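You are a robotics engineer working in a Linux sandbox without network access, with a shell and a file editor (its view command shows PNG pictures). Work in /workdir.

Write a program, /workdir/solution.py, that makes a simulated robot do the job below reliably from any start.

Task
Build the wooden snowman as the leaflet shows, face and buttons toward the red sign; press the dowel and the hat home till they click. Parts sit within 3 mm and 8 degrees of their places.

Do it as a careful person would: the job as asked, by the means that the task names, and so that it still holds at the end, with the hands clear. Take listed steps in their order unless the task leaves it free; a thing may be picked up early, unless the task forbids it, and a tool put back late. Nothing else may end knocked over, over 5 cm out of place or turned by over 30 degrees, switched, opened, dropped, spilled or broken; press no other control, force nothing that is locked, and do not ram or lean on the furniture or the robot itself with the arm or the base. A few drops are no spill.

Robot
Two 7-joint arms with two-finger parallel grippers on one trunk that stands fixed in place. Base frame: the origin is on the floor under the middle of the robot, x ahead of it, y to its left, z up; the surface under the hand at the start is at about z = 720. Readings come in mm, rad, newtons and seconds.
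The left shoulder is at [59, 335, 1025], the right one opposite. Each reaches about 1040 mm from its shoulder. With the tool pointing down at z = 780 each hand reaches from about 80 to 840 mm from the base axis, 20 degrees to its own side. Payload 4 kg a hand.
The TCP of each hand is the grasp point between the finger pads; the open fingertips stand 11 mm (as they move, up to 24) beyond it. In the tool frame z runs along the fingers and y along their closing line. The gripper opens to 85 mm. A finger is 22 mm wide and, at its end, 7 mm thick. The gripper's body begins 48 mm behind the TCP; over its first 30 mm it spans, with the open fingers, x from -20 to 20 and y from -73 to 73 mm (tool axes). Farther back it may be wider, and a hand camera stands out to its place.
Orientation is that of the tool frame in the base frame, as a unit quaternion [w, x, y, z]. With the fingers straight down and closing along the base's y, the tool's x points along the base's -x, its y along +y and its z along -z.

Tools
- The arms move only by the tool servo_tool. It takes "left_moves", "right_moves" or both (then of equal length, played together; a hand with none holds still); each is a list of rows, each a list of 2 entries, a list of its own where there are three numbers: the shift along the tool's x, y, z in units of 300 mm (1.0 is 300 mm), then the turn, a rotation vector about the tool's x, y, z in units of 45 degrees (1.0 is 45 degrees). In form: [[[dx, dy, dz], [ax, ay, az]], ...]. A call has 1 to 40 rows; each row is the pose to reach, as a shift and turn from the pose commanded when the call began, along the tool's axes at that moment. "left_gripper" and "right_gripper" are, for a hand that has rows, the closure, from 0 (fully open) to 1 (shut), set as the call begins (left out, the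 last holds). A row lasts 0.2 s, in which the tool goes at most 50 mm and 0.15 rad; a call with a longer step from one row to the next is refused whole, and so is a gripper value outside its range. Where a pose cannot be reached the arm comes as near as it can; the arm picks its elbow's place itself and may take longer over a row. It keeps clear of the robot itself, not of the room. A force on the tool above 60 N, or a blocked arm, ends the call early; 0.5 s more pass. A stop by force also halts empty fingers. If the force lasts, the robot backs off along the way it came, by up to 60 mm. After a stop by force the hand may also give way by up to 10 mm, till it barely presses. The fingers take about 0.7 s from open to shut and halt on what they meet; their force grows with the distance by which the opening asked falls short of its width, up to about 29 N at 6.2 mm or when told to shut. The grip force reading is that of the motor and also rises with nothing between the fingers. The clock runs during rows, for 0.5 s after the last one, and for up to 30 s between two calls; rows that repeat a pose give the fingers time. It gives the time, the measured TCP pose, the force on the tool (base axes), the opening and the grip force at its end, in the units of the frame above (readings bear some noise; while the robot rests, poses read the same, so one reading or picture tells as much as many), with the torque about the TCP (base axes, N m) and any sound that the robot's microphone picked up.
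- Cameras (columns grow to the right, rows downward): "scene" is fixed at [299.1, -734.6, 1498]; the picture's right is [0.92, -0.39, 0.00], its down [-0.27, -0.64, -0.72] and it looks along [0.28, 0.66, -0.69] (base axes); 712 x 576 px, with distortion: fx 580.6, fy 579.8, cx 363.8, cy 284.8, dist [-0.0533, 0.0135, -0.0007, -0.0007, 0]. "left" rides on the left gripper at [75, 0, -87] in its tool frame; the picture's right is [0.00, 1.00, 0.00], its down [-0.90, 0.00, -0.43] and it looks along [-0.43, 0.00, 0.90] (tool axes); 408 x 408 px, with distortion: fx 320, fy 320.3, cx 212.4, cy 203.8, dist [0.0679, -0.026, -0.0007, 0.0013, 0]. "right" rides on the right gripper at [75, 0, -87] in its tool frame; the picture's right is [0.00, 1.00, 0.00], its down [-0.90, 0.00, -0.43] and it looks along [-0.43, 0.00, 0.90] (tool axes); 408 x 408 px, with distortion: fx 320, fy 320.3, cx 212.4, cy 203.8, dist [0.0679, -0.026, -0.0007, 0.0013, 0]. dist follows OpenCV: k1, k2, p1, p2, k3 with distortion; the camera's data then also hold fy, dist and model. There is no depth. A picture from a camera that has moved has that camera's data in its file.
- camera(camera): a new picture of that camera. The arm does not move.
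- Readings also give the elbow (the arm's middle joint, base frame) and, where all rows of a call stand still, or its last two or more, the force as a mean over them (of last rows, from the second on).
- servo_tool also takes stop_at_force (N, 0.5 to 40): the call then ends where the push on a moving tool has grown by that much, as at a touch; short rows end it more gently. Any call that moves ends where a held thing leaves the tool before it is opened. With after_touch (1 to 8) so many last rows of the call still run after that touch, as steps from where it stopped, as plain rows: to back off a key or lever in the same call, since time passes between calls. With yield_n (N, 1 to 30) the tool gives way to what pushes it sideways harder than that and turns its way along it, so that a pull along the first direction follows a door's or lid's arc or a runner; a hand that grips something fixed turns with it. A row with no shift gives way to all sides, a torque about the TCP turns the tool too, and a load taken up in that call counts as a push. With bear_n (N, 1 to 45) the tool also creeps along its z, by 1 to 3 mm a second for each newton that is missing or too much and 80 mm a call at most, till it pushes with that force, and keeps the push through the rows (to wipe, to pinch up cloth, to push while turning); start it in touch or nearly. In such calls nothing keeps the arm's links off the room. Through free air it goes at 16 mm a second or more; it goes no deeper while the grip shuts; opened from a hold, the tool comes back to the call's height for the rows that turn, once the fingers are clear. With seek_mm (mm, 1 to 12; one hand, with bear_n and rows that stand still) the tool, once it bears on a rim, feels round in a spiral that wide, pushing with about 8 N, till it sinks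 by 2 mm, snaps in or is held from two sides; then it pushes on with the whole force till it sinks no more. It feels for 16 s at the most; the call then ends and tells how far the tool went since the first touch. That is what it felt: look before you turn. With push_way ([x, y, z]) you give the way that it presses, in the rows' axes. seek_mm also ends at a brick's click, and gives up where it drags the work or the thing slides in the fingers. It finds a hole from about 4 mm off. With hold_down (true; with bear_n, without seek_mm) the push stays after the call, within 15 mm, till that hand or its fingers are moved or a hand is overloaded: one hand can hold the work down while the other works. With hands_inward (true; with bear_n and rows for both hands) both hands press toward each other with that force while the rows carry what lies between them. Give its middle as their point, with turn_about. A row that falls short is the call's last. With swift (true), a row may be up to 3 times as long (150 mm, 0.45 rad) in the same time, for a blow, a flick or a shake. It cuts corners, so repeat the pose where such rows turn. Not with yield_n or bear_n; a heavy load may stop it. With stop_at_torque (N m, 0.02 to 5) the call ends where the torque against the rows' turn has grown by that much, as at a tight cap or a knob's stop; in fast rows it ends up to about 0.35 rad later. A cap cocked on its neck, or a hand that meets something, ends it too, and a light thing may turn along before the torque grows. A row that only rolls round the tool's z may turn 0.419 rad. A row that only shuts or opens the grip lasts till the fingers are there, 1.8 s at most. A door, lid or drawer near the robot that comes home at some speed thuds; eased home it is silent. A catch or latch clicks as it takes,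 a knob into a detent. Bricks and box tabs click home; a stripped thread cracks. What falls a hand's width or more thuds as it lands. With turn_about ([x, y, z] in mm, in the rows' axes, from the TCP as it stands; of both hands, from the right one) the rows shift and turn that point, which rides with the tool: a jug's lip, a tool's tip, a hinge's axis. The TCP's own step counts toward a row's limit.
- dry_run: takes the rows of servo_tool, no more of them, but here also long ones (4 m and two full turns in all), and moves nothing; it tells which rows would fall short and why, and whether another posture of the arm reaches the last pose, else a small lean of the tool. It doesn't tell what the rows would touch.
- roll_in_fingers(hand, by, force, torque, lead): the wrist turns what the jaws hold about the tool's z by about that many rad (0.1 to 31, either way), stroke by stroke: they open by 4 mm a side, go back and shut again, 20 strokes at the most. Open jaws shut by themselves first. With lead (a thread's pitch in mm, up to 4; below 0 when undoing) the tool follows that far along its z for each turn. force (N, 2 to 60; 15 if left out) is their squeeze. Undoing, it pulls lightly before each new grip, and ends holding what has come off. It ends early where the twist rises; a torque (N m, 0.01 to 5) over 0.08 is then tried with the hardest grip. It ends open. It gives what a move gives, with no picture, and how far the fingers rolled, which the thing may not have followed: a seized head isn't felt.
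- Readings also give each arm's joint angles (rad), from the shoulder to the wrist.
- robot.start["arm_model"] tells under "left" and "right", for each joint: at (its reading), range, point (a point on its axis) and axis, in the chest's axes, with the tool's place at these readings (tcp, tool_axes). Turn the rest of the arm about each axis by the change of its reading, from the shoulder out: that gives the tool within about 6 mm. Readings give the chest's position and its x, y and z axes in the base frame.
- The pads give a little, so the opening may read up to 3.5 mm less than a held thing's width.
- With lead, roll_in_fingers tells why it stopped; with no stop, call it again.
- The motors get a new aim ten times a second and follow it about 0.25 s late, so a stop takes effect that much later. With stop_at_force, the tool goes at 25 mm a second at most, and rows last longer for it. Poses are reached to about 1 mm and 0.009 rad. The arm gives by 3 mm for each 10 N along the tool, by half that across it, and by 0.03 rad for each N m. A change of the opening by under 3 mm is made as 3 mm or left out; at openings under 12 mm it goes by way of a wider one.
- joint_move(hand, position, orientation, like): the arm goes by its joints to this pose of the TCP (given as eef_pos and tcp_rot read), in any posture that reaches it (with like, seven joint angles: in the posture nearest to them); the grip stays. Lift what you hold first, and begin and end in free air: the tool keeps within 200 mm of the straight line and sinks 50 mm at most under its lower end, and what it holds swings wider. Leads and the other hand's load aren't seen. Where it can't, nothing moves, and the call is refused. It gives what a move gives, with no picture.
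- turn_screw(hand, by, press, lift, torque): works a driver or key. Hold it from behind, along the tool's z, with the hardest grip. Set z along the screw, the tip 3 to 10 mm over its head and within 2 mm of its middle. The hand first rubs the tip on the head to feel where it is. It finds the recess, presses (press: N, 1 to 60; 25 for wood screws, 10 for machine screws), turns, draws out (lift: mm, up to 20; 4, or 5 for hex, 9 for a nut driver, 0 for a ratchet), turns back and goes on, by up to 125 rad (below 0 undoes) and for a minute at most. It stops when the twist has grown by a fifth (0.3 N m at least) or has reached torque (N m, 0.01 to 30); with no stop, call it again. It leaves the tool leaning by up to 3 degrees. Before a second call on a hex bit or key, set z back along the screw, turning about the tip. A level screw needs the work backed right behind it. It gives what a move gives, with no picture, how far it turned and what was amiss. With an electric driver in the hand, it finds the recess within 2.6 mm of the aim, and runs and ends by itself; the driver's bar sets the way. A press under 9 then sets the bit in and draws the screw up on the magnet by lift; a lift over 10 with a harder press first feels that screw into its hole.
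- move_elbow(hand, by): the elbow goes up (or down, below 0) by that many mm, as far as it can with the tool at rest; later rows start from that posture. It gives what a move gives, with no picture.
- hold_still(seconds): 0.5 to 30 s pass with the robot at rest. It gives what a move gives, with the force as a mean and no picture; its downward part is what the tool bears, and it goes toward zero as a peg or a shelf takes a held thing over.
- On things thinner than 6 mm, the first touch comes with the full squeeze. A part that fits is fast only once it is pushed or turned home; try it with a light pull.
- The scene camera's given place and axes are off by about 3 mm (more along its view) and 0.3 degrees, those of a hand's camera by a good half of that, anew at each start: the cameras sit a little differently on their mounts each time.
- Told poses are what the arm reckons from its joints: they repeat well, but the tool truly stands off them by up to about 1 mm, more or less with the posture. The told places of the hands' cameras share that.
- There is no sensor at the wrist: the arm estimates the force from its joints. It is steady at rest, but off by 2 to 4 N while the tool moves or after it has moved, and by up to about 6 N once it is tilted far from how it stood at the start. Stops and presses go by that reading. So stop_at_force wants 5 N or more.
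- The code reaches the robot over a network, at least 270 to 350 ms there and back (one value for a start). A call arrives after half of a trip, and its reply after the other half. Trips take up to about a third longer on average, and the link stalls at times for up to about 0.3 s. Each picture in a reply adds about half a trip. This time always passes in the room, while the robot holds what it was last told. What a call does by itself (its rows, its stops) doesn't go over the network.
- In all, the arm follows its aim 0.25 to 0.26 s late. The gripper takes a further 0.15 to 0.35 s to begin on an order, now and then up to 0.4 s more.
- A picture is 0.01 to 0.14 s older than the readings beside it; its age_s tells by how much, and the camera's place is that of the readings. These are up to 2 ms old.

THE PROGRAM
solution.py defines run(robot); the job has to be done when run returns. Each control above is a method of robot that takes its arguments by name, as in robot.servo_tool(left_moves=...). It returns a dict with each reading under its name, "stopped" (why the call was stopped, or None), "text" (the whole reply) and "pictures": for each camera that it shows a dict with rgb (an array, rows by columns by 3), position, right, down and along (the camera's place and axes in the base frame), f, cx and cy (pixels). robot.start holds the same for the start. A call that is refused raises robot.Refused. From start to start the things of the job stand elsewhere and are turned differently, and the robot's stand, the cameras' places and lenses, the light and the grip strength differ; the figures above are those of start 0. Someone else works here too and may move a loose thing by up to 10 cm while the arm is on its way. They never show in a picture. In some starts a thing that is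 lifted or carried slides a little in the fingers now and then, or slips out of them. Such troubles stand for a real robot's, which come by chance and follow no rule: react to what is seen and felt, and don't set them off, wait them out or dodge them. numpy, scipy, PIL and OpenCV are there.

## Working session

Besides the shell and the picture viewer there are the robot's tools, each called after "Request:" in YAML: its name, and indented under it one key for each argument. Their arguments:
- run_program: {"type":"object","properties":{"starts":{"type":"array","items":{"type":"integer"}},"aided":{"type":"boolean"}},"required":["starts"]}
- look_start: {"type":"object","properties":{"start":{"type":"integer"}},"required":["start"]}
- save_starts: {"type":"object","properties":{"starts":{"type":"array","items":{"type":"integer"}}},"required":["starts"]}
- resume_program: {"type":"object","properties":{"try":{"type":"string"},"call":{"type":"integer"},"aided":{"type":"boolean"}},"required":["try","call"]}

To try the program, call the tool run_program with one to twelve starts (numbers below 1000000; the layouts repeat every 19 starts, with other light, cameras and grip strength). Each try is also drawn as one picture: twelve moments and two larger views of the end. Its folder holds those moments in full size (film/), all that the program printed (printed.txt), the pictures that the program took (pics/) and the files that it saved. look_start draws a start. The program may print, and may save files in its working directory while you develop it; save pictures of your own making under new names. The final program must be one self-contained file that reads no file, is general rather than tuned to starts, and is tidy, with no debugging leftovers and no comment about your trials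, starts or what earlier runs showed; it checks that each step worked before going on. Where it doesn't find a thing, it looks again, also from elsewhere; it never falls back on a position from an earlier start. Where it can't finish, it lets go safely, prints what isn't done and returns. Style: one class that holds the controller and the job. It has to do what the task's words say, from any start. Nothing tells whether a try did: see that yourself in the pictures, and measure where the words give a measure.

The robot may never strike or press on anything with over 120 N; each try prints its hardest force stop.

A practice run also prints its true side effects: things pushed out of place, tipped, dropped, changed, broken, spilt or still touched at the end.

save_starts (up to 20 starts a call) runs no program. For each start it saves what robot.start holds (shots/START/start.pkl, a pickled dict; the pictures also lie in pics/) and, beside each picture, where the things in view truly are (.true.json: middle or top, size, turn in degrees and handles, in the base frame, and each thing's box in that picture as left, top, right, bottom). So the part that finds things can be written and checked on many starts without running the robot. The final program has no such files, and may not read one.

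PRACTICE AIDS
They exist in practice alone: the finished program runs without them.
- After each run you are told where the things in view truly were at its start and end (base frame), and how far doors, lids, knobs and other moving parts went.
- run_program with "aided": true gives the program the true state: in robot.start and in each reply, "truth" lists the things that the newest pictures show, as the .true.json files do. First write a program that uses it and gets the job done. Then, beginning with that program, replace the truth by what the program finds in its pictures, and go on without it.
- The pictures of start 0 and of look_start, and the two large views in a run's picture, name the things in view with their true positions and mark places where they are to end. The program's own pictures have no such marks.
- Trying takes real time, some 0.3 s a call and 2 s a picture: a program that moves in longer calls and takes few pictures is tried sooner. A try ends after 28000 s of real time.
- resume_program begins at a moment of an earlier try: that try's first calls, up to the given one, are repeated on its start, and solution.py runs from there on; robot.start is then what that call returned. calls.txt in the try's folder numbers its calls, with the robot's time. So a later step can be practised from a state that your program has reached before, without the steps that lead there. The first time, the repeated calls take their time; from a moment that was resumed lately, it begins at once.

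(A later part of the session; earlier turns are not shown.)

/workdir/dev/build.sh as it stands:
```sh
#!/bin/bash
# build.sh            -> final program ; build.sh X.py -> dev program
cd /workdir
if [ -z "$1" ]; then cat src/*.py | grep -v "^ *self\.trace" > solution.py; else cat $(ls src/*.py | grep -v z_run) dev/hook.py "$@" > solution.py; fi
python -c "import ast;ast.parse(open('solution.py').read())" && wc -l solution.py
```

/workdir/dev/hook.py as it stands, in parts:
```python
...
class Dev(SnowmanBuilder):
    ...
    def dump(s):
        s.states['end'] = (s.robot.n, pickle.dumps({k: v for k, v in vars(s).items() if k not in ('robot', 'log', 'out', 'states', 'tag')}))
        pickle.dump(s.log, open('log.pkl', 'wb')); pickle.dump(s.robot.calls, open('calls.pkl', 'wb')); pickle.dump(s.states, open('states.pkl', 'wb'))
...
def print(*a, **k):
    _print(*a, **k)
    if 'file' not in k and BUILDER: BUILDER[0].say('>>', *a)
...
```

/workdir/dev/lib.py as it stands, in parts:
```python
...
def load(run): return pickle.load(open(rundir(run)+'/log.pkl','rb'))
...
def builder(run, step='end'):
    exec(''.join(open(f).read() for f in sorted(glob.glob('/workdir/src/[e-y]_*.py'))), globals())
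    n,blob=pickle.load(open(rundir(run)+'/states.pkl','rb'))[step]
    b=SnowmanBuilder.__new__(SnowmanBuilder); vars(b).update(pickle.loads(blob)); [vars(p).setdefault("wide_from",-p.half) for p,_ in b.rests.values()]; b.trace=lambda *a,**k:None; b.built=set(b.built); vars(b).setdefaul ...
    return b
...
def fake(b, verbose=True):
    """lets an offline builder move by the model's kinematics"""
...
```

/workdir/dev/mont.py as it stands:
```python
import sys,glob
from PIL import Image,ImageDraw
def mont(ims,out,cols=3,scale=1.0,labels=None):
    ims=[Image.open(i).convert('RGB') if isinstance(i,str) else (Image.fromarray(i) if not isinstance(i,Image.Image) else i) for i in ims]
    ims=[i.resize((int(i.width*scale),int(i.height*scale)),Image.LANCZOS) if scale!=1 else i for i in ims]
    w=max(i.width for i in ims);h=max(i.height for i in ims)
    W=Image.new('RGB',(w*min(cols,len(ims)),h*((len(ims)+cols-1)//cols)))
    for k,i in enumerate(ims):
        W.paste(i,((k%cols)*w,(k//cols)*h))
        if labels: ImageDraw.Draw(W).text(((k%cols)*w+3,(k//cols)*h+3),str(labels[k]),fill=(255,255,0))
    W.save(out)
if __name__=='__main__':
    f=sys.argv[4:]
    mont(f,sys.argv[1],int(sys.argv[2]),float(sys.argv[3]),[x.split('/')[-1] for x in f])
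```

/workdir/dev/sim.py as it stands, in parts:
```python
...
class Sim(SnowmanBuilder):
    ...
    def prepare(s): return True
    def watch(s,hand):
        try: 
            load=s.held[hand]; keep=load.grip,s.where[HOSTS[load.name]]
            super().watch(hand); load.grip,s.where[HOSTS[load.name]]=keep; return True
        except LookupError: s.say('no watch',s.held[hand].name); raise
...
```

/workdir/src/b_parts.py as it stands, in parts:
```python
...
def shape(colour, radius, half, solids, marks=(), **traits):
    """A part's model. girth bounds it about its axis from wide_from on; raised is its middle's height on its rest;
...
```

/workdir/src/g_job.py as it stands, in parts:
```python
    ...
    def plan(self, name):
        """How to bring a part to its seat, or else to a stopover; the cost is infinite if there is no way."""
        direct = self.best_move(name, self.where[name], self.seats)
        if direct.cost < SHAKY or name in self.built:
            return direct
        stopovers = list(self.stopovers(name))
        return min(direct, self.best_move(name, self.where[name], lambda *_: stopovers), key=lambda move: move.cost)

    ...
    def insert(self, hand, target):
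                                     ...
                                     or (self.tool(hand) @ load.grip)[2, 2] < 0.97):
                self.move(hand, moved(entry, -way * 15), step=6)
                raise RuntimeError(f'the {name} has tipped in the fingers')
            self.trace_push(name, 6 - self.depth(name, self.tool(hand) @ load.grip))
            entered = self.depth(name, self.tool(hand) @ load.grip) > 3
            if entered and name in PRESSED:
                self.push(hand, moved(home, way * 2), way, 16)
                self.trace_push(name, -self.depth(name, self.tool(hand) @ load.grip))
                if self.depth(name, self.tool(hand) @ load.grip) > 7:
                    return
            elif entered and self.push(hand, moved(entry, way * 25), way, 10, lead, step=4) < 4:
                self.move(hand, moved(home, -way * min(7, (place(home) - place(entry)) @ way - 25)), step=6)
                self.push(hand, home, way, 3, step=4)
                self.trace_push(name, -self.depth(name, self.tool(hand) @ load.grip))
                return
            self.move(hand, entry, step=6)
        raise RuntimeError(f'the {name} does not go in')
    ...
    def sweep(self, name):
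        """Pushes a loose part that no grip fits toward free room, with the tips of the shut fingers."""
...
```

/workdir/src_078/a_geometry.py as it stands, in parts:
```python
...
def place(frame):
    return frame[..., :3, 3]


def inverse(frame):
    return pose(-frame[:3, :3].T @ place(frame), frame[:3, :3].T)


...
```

```bash
cd /workdir && sed -i "s/if self.depth(name, self.tool(hand) @ load.grip) > 7:/if self.depth(name, self.tool(hand) @ load.grip) > 6.5:/" src/g_job.py && cat > /tmp/v6.py <<'E'
exec(open('/workdir/dev/lib.py').read())
b=fake(builder('78:275'),False); b.tried=[]
r,f=b.rests['nose rest']; b.rests['nose rest']=shape('blue',14,18,[]),f
for i in range(8):
    p=b.plan('nose')
    if p.cost==np.inf: print('inf'); b.sweep('nose'); print('swept',place(b.where['nose'])); break
    at=b.where['nose']@inverse(p.grip)
    print(p.cost,p.hand,place(at),at[:3,2],place(p.target)); b.tried+=[at]*3
E
(OMP_NUM_THREADS=1 python /tmp/v6.py; OMP_NUM_THREADS=1 python dev/sim.py "[0]" "[8]" 2>&1 | tail -4) & OMP_NUM_THREADS=1 python dev/sim.py "[0]" "[3,15]" 2>&1 | tail -8; wait
```

```text
77.62650732344389 right [536.23 172.37 752.24] [ 0.7  -0.09 -0.71] [500.   60.  731.5]
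77.62650732345286 right [536.23 172.37 752.24] [ 0.7  -0.09 -0.71] [500.   60.  731.5]
152.6265073234439 right [536.23 172.37 752.24] [ 0.7  -0.09 -0.71] [500.   60.  731.5]
152.62650732345287 right [536.23 172.37 752.24] [ 0.7  -0.09 -0.71] [500.   60.  731.5]
inf
swept [527.51 159.52 731.5 ]
L8 seed 0 stand [594. -65.] UNDONE ['nose', 'left twig', 'right twig'] rows 2195 swings 2 pics 93 plans 13 room 0.13 low 5.3 38s moved []
      5 >> nose TypeError('Sim.watch() takes 2 positional arguments but 3 were given') ['amend', 'carry', 'plug', 'watched']
      1 not parked right
L3 seed 0 stand [ 645. -115.] UNDONE ['nose', 'left twig', 'right twig'] rows 2196 swings 4 pics 98 plans 14 room 0.16 low 5.5 63s moved []
      5 >> nose TypeError('Sim.watch() takes 2 positional arguments but 3 were given') ['amend', 'carry', 'plug', 'watched']
      1 not parked right
L15 seed 0 stand [595. -15.] UNDONE ['nose', 'left twig', 'right twig'] rows 2461 swings 3 pics 93 plans 13 room 0.06 low 5.4 37s moved []
      5 >> nose TypeError('Sim.watch() takes 2 positional arguments but 3 were given') ['amend', 'carry', 'plug', 'watched']
      1 not parked left
```

```bash
cd /workdir && sed -i 's/def watch(s, *hand)/def watch(s, hand, least)/; s/def watch(s,hand)/def watch(s,hand,least)/' dev/sim.py; grep -n "def watch" dev/sim.py; OMP_NUM_THREADS=1 python dev/sim.py "[0]" "[8]" 2>&1 | tail -3 & OMP_NUM_THREADS=1 python dev/sim.py "[0]" "[15]" 2>&1 | tail -3; wait; dev/build.sh; cp solution.py dev/final_080.py; rm -rf src_080; cp -r src src_080; python -m pyflakes solution.py 2>&1 | head; grep -c trace solution.py
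```

```text
62:    def watch(s, hand, least):
L8 seed 0 stand [594. -65.] UNDONE ['nose', 'left twig', 'right twig'] rows 2195 swings 2 pics 93 plans 13 room 0.13 low 5.3 34s moved []
      5 >> nose TypeError("SnowmanBuilder.watch() missing 1 required positional argument: 'least'") ['amend', 'carry', 'plug', 'watched', 'watch']
      1 not parked right
L15 seed 0 stand [595. -15.] UNDONE ['nose', 'left twig', 'right twig'] rows 2461 swings 3 pics 93 plans 13 room 0.06 low 5.4 38s moved []
      5 >> nose TypeError("SnowmanBuilder.watch() missing 1 required positional argument: 'least'") ['amend', 'carry', 'plug', 'watched', 'watch']
      1 not parked left
2072 solution.py
python3.13: No module named pyflakes
0
```

```bash
cd /workdir && sed -i 's/super().watch(hand)/super().watch(hand, least)/' dev/sim.py; sed -n 62,66p dev/sim.py; OMP_NUM_THREADS=1 python dev/sim.py "[0]" "[8]" 2>&1 | tail -3 & OMP_NUM_THREADS=1 python dev/sim.py "[0]" "[15]" 2>&1 | tail -3; wait; cmp solution.py dev/final_080.py && echo same
```

```text
    def watch(s, hand, least):
        try: 
            load=s.held[hand]; keep=load.grip,s.where[HOSTS[load.name]]
            super().watch(hand, least); load.grip,s.where[HOSTS[load.name]]=keep; return True
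        except LookupError: s.say('no watch',s.held[hand].name); raise
      1 LOW 1.5 right row 0/4 noarm 31.3 {} ['carry', 'plug', 'watched', 'watch', 'watch', 'look', 'nearest_to', 'go_to_best', 'go', 'ready_fingers']
      1 lowest ball 23 43 [583.  -5. 936.] 3.5 held None gaps 31.3 23 tool [569.  -0. 953.]
      1 LOW -0.4 left row 0/4 noarm 31.3 {} ['carry', 'plug', 'watched', 'watch', 'watch', 'look', 'nearest_to', 'go_to_best', 'go', 'ready_fingers']
      1 LOW -6.2 right row 0/4 noarm 31.3 {} ['carry', 'plug', 'watched', 'watch', 'watch', 'look', 'nearest_to', 'go_to_best', 'go', 'ready_fingers']
      1 lowest ball 23 43 [583. -54. 936.] 3.5 held None gaps 31.3 23 tool [568. -50. 953.]
      1 LOW -0.4 left row 0/4 noarm 31.3 {} ['carry', 'plug', 'watched', 'watch', 'watch', 'look', 'nearest_to', 'go_to_best', 'go', 'ready_fingers']
same
```

Request:
run_program:
  starts: [278,279,280,281,282,283,284,285,286,287,288,289]

```text
start 278: the program ran to its end; ended at 1506 s after 721 calls; force stops 0; side effects: none; picture: runs/080_start278/film.png
truly, at the start (base frame, mm): large ball middle [620.0, 38.0, 749.0], turned 47.0 degrees; buttoned ball middle [472.0, -452.0, 745.0], turned 18.0 degrees; felt scarf middle [455.0, 219.0, 730.0], turned 145.0 degrees; snowman head middle [509.0, 18.0, 742.0], turned 30.0 degrees; hat brim middle [655.0, -335.0, 737.0], turned -90.0 degrees; carrot nose middle [535.0, 155.0, 742.0], turned 180.0 degrees; twig arm middle [515.0, 247.0, 742.0], turned 90.0 degrees; twig arm middle [525.0, -447.0, 742.0], turned -90.0 degrees; long dowel middle [665.0, -235.0, 804.0], turned 180.0 degrees; hat crown middle [628.0, -447.0, 739.0], turned 52.0 degrees; log stand middle [595.0, -115.0, 743.0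], turned -90.0 degrees; snowman project board middle [575.0, -115.0, 738.0], turned -90.0 degrees; snowman leaflet middle [864.0, -157.0, 853.0], turned -89.0 degrees
truly, at the end (base frame, mm): large ball middle [596.0, -116.0, 769.0], turned 127.0 degrees; buttoned ball middle [596.0, -115.0, 811.0], turned -89.0 degrees; felt scarf middle [601.0, -113.0, 834.0], turned -89.0 degrees; snowman head middle [596.0, -115.0, 854.0], turned -89.0 degrees; hat brim middle [596.0, -115.0, 872.0], turned -122.0 degrees; carrot nose middle [569.0, -116.0, 854.0], turned -178.0 degrees; twig arm middle [595.0, -79.0, 828.0], turned 91.0 degrees; twig arm middle [597.0, -152.0, 827.0], turned -88.0 degrees; hat crown middle [597.0, -116.0, 888.0], turned -6.0 degrees; log stand middle [596.0, -115.0, 743.0], turned -90.0 degrees; snowman project board middle [575.0, -115.0, 738.0], turned -90.0 degrees
large ball: the large ball slipped out of the fingers
The snowman is built.

start 279: the program ran to its end; ended at 1456 s after 678 calls; force stops 0; side effects: none; picture: runs/080_start279/film.png
truly, at the start (base frame, mm): large ball middle [687.0, 76.0, 749.0], turned -77.0 degrees; buttoned ball middle [536.0, 1.0, 745.0], turned 81.0 degrees; felt scarf middle [603.0, 317.0, 730.0], turned -165.0 degrees; snowman head middle [605.0, -3.0, 742.0], turned 79.0 degrees; hat brim middle [705.0, -335.0, 737.0], turned -90.0 degrees; carrot nose middle [585.0, 155.0, 742.0], turned 180.0 degrees; twig arm middle [565.0, 247.0, 742.0], turned 90.0 degrees; twig arm middle [575.0, -447.0, 742.0], turned -90.0 degrees; long dowel middle [715.0, -235.0, 804.0], turned 180.0 degrees; hat crown middle [615.0, -447.0, 739.0], turned 174.0 degrees; log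 stand middle [645.0, -115.0, 743.0], turned -90.0 degrees; snowman project board middle [625.0, -115.0, 738.0], turned -90.0 degrees
truly, at the end (base frame, mm): large ball middle [646.0, -117.0, 769.0], turned -168.0 degrees; buttoned ball middle [646.0, -117.0, 811.0], turned -91.0 degrees; felt scarf middle [651.0, -115.0, 834.0], turned -91.0 degrees; snowman head middle [646.0, -117.0, 854.0], turned -91.0 degrees; hat brim middle [646.0, -117.0, 872.0], turned 120.0 degrees; carrot nose middle [619.0, -117.0, 854.0], turned 178.0 degrees; twig arm middle [647.0, -81.0, 828.0], turned 89.0 degrees; twig arm middle [645.0, -154.0, 828.0], turned -92.0 degrees; hat crown middle [646.0, -117.0, 888.0], turned 143.0 degrees
The snowman is built.

start 280: the program ran to its end; ended at 1791 s after 632 calls; force stops 0; side effects: none; picture: runs/080_start280/film.png
truly, at the start (base frame, mm): large ball middle [666.0, 128.0, 749.0], turned 78.0 degrees; buttoned ball middle [595.0, -299.0, 745.0], turned 8.0 degrees; felt scarf middle [513.0, 346.0, 730.0], turned -103.0 degrees; snowman head middle [637.0, 40.0, 742.0], turned -106.0 degrees; hat brim middle [705.0, -285.0, 737.0], turned -90.0 degrees; carrot nose middle [585.0, 205.0, 742.0], turned 180.0 degrees; twig arm middle [565.0, 297.0, 742.0], turned 90.0 degrees; twig arm middle [575.0, -397.0, 742.0], turned -90.0 degrees; long dowel middle [715.0, -185.0, 804.0], turned 180.0 degrees; hat crown middle [677.0, -346.0, 739.0], turned -74.0 degrees; log stand middle [645.0, -65.0, 743.0], turned -90.0 degrees; snowman project board middle [625.0, -65.0, 738.0], turned -90.0 degrees; snowman leaflet middle [917.0, -10.0, 853.0], turned -97.0 degrees
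truly, at the end (base frame, mm): large ball middle [645.0, -65.0, 769.0], turned 78.0 degrees; buttoned ball middle [646.0, -65.0, 811.0], turned -91.0 degrees; felt scarf middle [795.0, -12.0, 724.0], turned 107.0 degrees; snowman head middle [637.0, 40.0, 742.0], turned -106.0 degrees; hat brim middle [705.0, -285.0, 737.0], turned -90.0 degrees; carrot nose middle [585.0, 205.0, 742.0], turned 180.0 degrees; twig arm middle [565.0, 297.0, 742.0], turned 90.0 degrees; twig arm middle [575.0, -397.0, 742.0], turned -90.0 degrees; long dowel middle [646.0, -66.0, 810.0], turned 150.0 degrees; hat crown middle [677.0, -346.0, 739.0], turned -74.0 degrees
scarf: the scarf has tipped in the fingers
Not done: scarf, head, brim, crown, nose, left twig, right twig

start 281: the program ran to its end; ended at 1434 s after 680 calls; force stops 0; side effects: none; picture: runs/080_start281/film.png
truly, at the start (base frame, mm): large ball middle [647.0, 185.0, 749.0], turned -19.0 degrees; buttoned ball middle [566.0, -180.0, 745.0], turned -157.0 degrees; felt scarf middle [419.0, 322.0, 728.0], turned -43.0 degrees; snowman head middle [365.0, 238.0, 736.0], turned 7.0 degrees; hat brim middle [655.0, -235.0, 737.0], turned -90.0 degrees; carrot nose middle [535.0, 255.0, 742.0], turned 180.0 degrees; twig arm middle [515.0, 347.0, 742.0], turned 90.0 degrees; twig arm middle [525.0, -347.0, 742.0], turned -90.0 degrees; long dowel middle [665.0, -135.0, 804.0], turned -180.0 degrees; hat crown middle [664.0, -398.0, 739.0], turned -166.0 degrees; log stand middle [595.0, -15.0, 743.0], turned -90.0 degrees; snowman project board middle [575.0, -15.0, 738.0], turned -90.0 degrees; snowman leaflet middle [862.0, -53.0, 853.0], turned -84.0 degrees
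truly, at the end (base frame, mm): large ball middle [600.0, -12.0, 769.0], turned 42.0 degrees; buttoned ball middle [600.0, -11.0, 811.0], turned -89.0 degrees; felt scarf middle [605.0, -9.0, 834.0], turned -89.0 degrees; snowman head middle [601.0, -12.0, 854.0], turned -89.0 degrees; hat brim middle [600.0, -11.0, 872.0], turned -121.0 degrees; carrot nose middle [573.0, -12.0, 854.0], turned -180.0 degrees; twig arm middle [600.0, 25.0, 828.0], turned 90.0 degrees; twig arm middle [600.0, -48.0, 828.0], turned -90.0 degrees; hat crown middle [601.0, -12.0, 888.0], turned 104.0 degrees
The snowman is built.

start 282: the program ran to its end; ended at 1847 s after 879 calls; force stops 0; side effects: none; picture: runs/080_start282/film.png
truly, at the start (base frame, mm): large ball middle [697.0, 123.0, 749.0], turned -78.0 degrees; buttoned ball middle [440.0, -86.0, 745.0], turned -94.0 degrees; felt scarf middle [422.0, 218.0, 729.0], turned 101.0 degrees; snowman head middle [496.0, 18.0, 742.0], turned -93.0 degrees; hat brim middle [655.0, -335.0, 737.0], turned -90.0 degrees; carrot nose middle [535.0, 155.0, 742.0], turned 180.0 degrees; twig arm middle [515.0, 247.0, 742.0], turned 90.0 degrees; twig arm middle [525.0, -447.0, 742.0], turned -90.0 degrees; long dowel middle [665.0, -235.0, 804.0], turned 180.0 degrees; hat crown middle [590.0, -388.0, 739.0], turned -54.0 degrees; log stand middle [595.0, -115.0, 743.0], turned -90.0 degrees; snowman project board middle [575.0, -115.0, 738.0], turned -90.0 degrees; snowman leaflet middle [848.0, -116.0, 853.0], turned -91.0 degrees
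truly, at the end (base frame, mm): large ball middle [573.0, -95.0, 769.0], turned -167.0 degrees; buttoned ball middle [573.0, -95.0, 811.0], turned -105.0 degrees; felt scarf middle [578.0, -94.0, 834.0], turned -105.0 degrees; snowman head middle [573.0, -95.0, 854.0], turned -105.0 degrees; hat brim middle [573.0, -95.0, 872.0], turned 50.0 degrees; carrot nose middle [547.0, -88.0, 854.0], turned 165.0 degrees; twig arm middle [582.0, -60.0, 828.0], turned 75.0 degrees; twig arm middle [564.0, -131.0, 827.0], turned -104.0 degrees; hat crown middle [573.0, -94.0, 888.0], turned 179.0 degrees; snowman project board middle [575.0, -115.0, 738.0], turned -90.0 degrees; log stand middle [573.0, -95.0, 743.0], turned -103.0 degrees
buttoned ball: the buttoned ball slipped out of the fingers
left twig: the left twig slipped out of the fingers
left twig: the left twig slipped out of the fingers
The snowman is built.

start 283: the program ran to its end; ended at 1366 s after 641 calls; force stops 0; side effects: none; picture: runs/080_start283/film.png
truly, at the start (base frame, mm): large ball middle [702.0, -72.0, 749.0], turned -114.0 degrees; buttoned ball middle [462.0, -367.0, 745.0], turned 74.0 degrees; felt scarf middle [697.0, 199.0, 730.0], turned 97.0 degrees; snowman head middle [543.0, 133.0, 742.0], turned 84.0 degrees; hat brim middle [655.0, -285.0, 737.0], turned -90.0 degrees; carrot nose middle [535.0, 205.0, 742.0], turned 180.0 degrees; twig arm middle [515.0, 297.0, 742.0], turned 90.0 degrees; twig arm middle [525.0, -397.0, 742.0], turned -90.0 degrees; long dowel middle [665.0, -185.0, 804.0], turned 180.0 degrees; hat crown middle [617.0, -349.0, 739.0], turned -146.0 degrees; log stand middle [595.0, -65.0, 743.0], turned -90.0 degrees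; snowman project board middle [575.0, -65.0, 738.0], turned -90.0 degrees
truly, at the end (base frame, mm): large ball middle [596.0, -64.0, 769.0], turned -24.0 degrees; buttoned ball middle [596.0, -64.0, 811.0], turned -90.0 degrees; felt scarf middle [600.0, -61.0, 834.0], turned -88.0 degrees; snowman head middle [596.0, -64.0, 854.0], turned -90.0 degrees; hat brim middle [596.0, -63.0, 872.0], turned 60.0 degrees; carrot nose middle [569.0, -64.0, 854.0], turned -180.0 degrees; twig arm middle [596.0, -27.0, 828.0], turned 90.0 degrees; twig arm middle [596.0, -101.0, 828.0], turned -89.0 degrees; hat crown middle [597.0, -63.0, 888.0], turned 154.0 degrees
The snowman is built.

start 284: the program ran to its end; ended at 1326 s after 673 calls; force stops 0; side effects: none; picture: runs/080_start284/film.png
truly, at the start (base frame, mm): large ball middle [752.0, 124.0, 749.0], turned 6.0 degrees; buttoned ball middle [533.0, -310.0, 745.0], turned 66.0 degrees; felt scarf middle [527.0, 147.0, 730.0], turned 65.0 degrees; snowman head middle [609.0, -264.0, 742.0], turned 109.0 degrees; hat brim middle [705.0, -335.0, 737.0], turned -90.0 degrees; carrot nose middle [585.0, 155.0, 742.0], turned 180.0 degrees; twig arm middle [565.0, 247.0, 742.0], turned 90.0 degrees; twig arm middle [575.0, -447.0, 742.0], turned -90.0 degrees; long dowel middle [715.0, -235.0, 804.0], turned 180.0 degrees; hat crown middle [677.0, -496.0, 739.0], turned -30.0 degrees; log stand middle [645.0, -115.0, 743.0], turned -90.0 degrees; snowman project board middle [625.0, -115.0, 738.0], turned -90.0 degrees; snowman leaflet middle [912.0, -167.0, 853.0], turned -87.0 degrees
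truly, at the end (base frame, mm): large ball middle [646.0, -116.0, 769.0], turned -24.0 degrees; buttoned ball middle [646.0, -115.0, 811.0], turned -90.0 degrees; felt scarf middle [652.0, -112.0, 834.0], turned -90.0 degrees; snowman head middle [648.0, -115.0, 854.0], turned -90.0 degrees; hat brim middle [647.0, -115.0, 872.0], turned -2.0 degrees; carrot nose middle [620.0, -115.0, 854.0], turned 180.0 degrees; twig arm middle [647.0, -79.0, 828.0], turned 89.0 degrees; twig arm middle [647.0, -152.0, 828.0], turned -90.0 degrees; long dowel middle [647.0, -115.0, 810.0], turned 30.0 degrees; hat crown middle [647.0, -115.0, 888.0], turned 149.0 degrees
The snowman is built.

start 285: the program ran to its end; ended at 1465 s after 682 calls; force stops 0; side effects: none; picture: runs/080_start285/film.png
truly, at the start (base frame, mm): large ball middle [694.0, 38.0, 749.0], turned -54.0 degrees; buttoned ball middle [582.0, -268.0, 745.0], turned 175.0 degrees; felt scarf middle [468.0, 360.0, 730.0], turned 104.0 degrees; snowman head middle [505.0, 144.0, 742.0], turned -152.0 degrees; hat brim middle [655.0, -285.0, 737.0], turned -90.0 degrees; carrot nose middle [535.0, 205.0, 742.0], turned 180.0 degrees; twig arm middle [515.0, 297.0, 742.0], turned 90.0 degrees; twig arm middle [525.0, -397.0, 742.0], turned -90.0 degrees; long dowel middle [665.0, -185.0, 804.0], turned 180.0 degrees; hat crown middle [599.0, -403.0, 739.0], turned -66.0 degrees; log stand middle [595.0, -65.0, 743.0], turned -90.0 degrees; snowman project board middle [575.0, -65.0, 738.0], turned -90.0 degrees; snowman leaflet middle [869.0, -136.0, 853.0], turned -95.0 degrees
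truly, at the end (base frame, mm): large ball middle [595.0, -64.0, 769.0], turned 5.0 degrees; buttoned ball middle [595.0, -64.0, 811.0], turned -91.0 degrees; felt scarf middle [600.0, -61.0, 834.0], turned -91.0 degrees; snowman head middle [596.0, -63.0, 854.0], turned -91.0 degrees; hat brim middle [595.0, -63.0, 872.0], turned 28.0 degrees; carrot nose middle [568.0, -63.0, 854.0], turned 179.0 degrees; twig arm middle [596.0, -27.0, 828.0], turned 89.0 degrees; twig arm middle [594.0, -100.0, 828.0], turned -92.0 degrees; hat crown middle [595.0, -64.0, 888.0], turned 25.0 degrees
The snowman is built.

start 286: the program ran to its end; ended at 1561 s after 739 calls; force stops 0; side effects: none; picture: runs/080_start286/film.png
truly, at the start (base frame, mm): large ball middle [644.0, 58.0, 749.0], turned -107.0 degrees; buttoned ball middle [434.0, -125.0, 745.0], turned -71.0 degrees; felt scarf middle [665.0, 297.0, 730.0], turned 118.0 degrees; snowman head middle [472.0, 55.0, 742.0], turned 160.0 degrees; hat brim middle [655.0, -285.0, 737.0], turned -90.0 degrees; carrot nose middle [535.0, 205.0, 742.0], turned 180.0 degrees; twig arm middle [515.0, 297.0, 742.0], turned 90.0 degrees; twig arm middle [525.0, -397.0, 742.0], turned -90.0 degrees; long dowel middle [665.0, -185.0, 804.0], turned 180.0 degrees; hat crown middle [671.0, -455.0, 739.0], turned -57.0 degrees; log stand middle [595.0, -65.0, 743.0], turned -90.0 degrees; snowman project board middle [575.0, -65.0, 738.0], turned -90.0 degrees; snowman leaflet middle [865.0, -42.0, 853.0], turned -89.0 degrees
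truly, at the end (base frame, mm): large ball middle [597.0, -66.0, 769.0], turned -47.0 degrees; buttoned ball middle [597.0, -67.0, 811.0], turned -92.0 degrees; felt scarf middle [602.0, -64.0, 834.0], turned -92.0 degrees; snowman head middle [597.0, -67.0, 854.0], turned -88.0 degrees; hat brim middle [597.0, -66.0, 872.0], turned 7.0 degrees; carrot nose middle [570.0, -68.0, 854.0], turned -178.0 degrees; twig arm middle [598.0, -30.0, 828.0], turned 88.0 degrees; twig arm middle [596.0, -104.0, 828.0], turned -91.0 degrees; hat crown middle [597.0, -67.0, 888.0], turned 33.0 degrees
The snowman is built.

start 287: the program ran to its end; ended at 1671 s after 760 calls; force stops 0; side effects: none; picture: runs/080_start287/film.png
truly, at the start (base frame, mm): large ball middle [616.0, 63.0, 749.0], turned 120.0 degrees; buttoned ball middle [468.0, -334.0, 745.0], turned -176.0 degrees; felt scarf middle [612.0, 285.0, 730.0], turned -152.0 degrees; snowman head middle [432.0, -205.0, 742.0], turned -155.0 degrees; hat brim middle [655.0, -285.0, 737.0], turned -90.0 degrees; carrot nose middle [535.0, 205.0, 742.0], turned 180.0 degrees; twig arm middle [515.0, 297.0, 742.0], turned 90.0 degrees; twig arm middle [525.0, -397.0, 742.0], turned -90.0 degrees; long dowel middle [665.0, -185.0, 804.0], turned -180.0 degrees; hat crown middle [612.0, -413.0, 739.0], turned -43.0 degrees; log stand middle [595.0, -65.0, 743.0], turned -90.0 degrees; snowman project board middle [575.0, -65.0, 738.0], turned -90.0 degrees; snowman leaflet middle [856.0, -38.0, 853.0], turned -93.0 degrees
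truly, at the end (base frame, mm): large ball middle [595.0, -65.0, 769.0], turned -179.0 degrees; buttoned ball middle [596.0, -64.0, 811.0], turned -90.0 degrees; felt scarf middle [601.0, -62.0, 834.0], turned -90.0 degrees; snowman head middle [596.0, -64.0, 854.0], turned -89.0 degrees; hat brim middle [596.0, -64.0, 872.0], turned 28.0 degrees; carrot nose middle [569.0, -64.0, 854.0], turned 180.0 degrees; twig arm middle [596.0, -28.0, 828.0], turned 90.0 degrees; twig arm middle [596.0, -101.0, 828.0], turned -91.0 degrees; hat crown middle [596.0, -64.0, 888.0], turned 11.0 degrees
crown: the crown slipped out of the fingers
left twig: the left twig slipped out of the fingers
The snowman is built.

start 288: the program ran to its end; ended at 1504 s after 704 calls; force stops 0; side effects: none; picture: runs/080_start288/film.png
truly, at the start (base frame, mm): large ball middle [751.0, -166.0, 749.0], turned 151.0 degrees; buttoned ball middle [600.0, -241.0, 745.0], turned -43.0 degrees; felt scarf middle [647.0, 137.0, 730.0], turned -34.0 degrees; snowman head middle [414.0, 115.0, 736.0], turned -108.0 degrees; hat brim middle [705.0, -335.0, 737.0], turned -90.0 degrees; carrot nose middle [585.0, 155.0, 742.0], turned 180.0 degrees; twig arm middle [565.0, 247.0, 742.0], turned 90.0 degrees; twig arm middle [575.0, -447.0, 742.0], turned -90.0 degrees; long dowel middle [715.0, -235.0, 804.0], turned 180.0 degrees; hat crown middle [661.0, -474.0, 739.0], turned -120.0 degrees; log stand middle [645.0, -115.0, 743.0], turned -90.0 degrees; snowman project board middle [625.0, -115.0, 738.0], turned -90.0 degrees
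truly, at the end (base frame, mm): large ball middle [645.0, -118.0, 769.0], turned 67.0 degrees; buttoned ball middle [645.0, -118.0, 811.0], turned -92.0 degrees; felt scarf middle [649.0, -116.0, 834.0], turned -92.0 degrees; snowman head middle [645.0, -118.0, 854.0], turned -92.0 degrees; hat brim middle [645.0, -118.0, 872.0], turned -31.0 degrees; carrot nose middle [617.0, -117.0, 854.0], turned 178.0 degrees; twig arm middle [646.0, -81.0, 828.0], turned 88.0 degrees; twig arm middle [644.0, -155.0, 827.0], turned -92.0 degrees; hat crown middle [645.0, -118.0, 888.0], turned -179.0 degrees
The snowman is built.

start 289: the program ran to its end; ended at 1423 s after 671 calls; force stops 0; side effects: none; picture: runs/080_start289/film.png
truly, at the start (base frame, mm): large ball middle [672.0, 28.0, 749.0], turned -103.0 degrees; buttoned ball middle [510.0, -269.0, 745.0], turned -10.0 degrees; felt scarf middle [516.0, 296.0, 730.0], turned -15.0 degrees; snowman head middle [509.0, 119.0, 742.0], turned 33.0 degrees; hat brim middle [705.0, -335.0, 737.0], turned -90.0 degrees; carrot nose middle [585.0, 155.0, 742.0], turned 180.0 degrees; twig arm middle [565.0, 247.0, 742.0], turned 90.0 degrees; twig arm middle [575.0, -447.0, 742.0], turned -90.0 degrees; long dowel middle [715.0, -235.0, 804.0], turned -180.0 degrees; log stand middle [645.0, -115.0, 743.0], turned -90.0 degrees; snowman project board middle [625.0, -115.0, 738.0], turned -90.0 degrees
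truly, at the end (base frame, mm): large ball middle [645.0, -115.0, 769.0], turned -72.0 degrees; buttoned ball middle [646.0, -115.0, 811.0], turned -91.0 degrees; felt scarf middle [650.0, -113.0, 834.0], turned -91.0 degrees; snowman head middle [646.0, -115.0, 854.0], turned -91.0 degrees; hat brim middle [646.0, -115.0, 872.0], turned 90.0 degrees; carrot nose middle [619.0, -115.0, 854.0], turned 178.0 degrees; twig arm middle [646.0, -79.0, 828.0], turned 88.0 degrees; twig arm middle [645.0, -152.0, 828.0], turned -90.0 degrees; hat crown middle [646.0, -115.0, 888.0], turned 67.0 degrees
The snowman is built.
```

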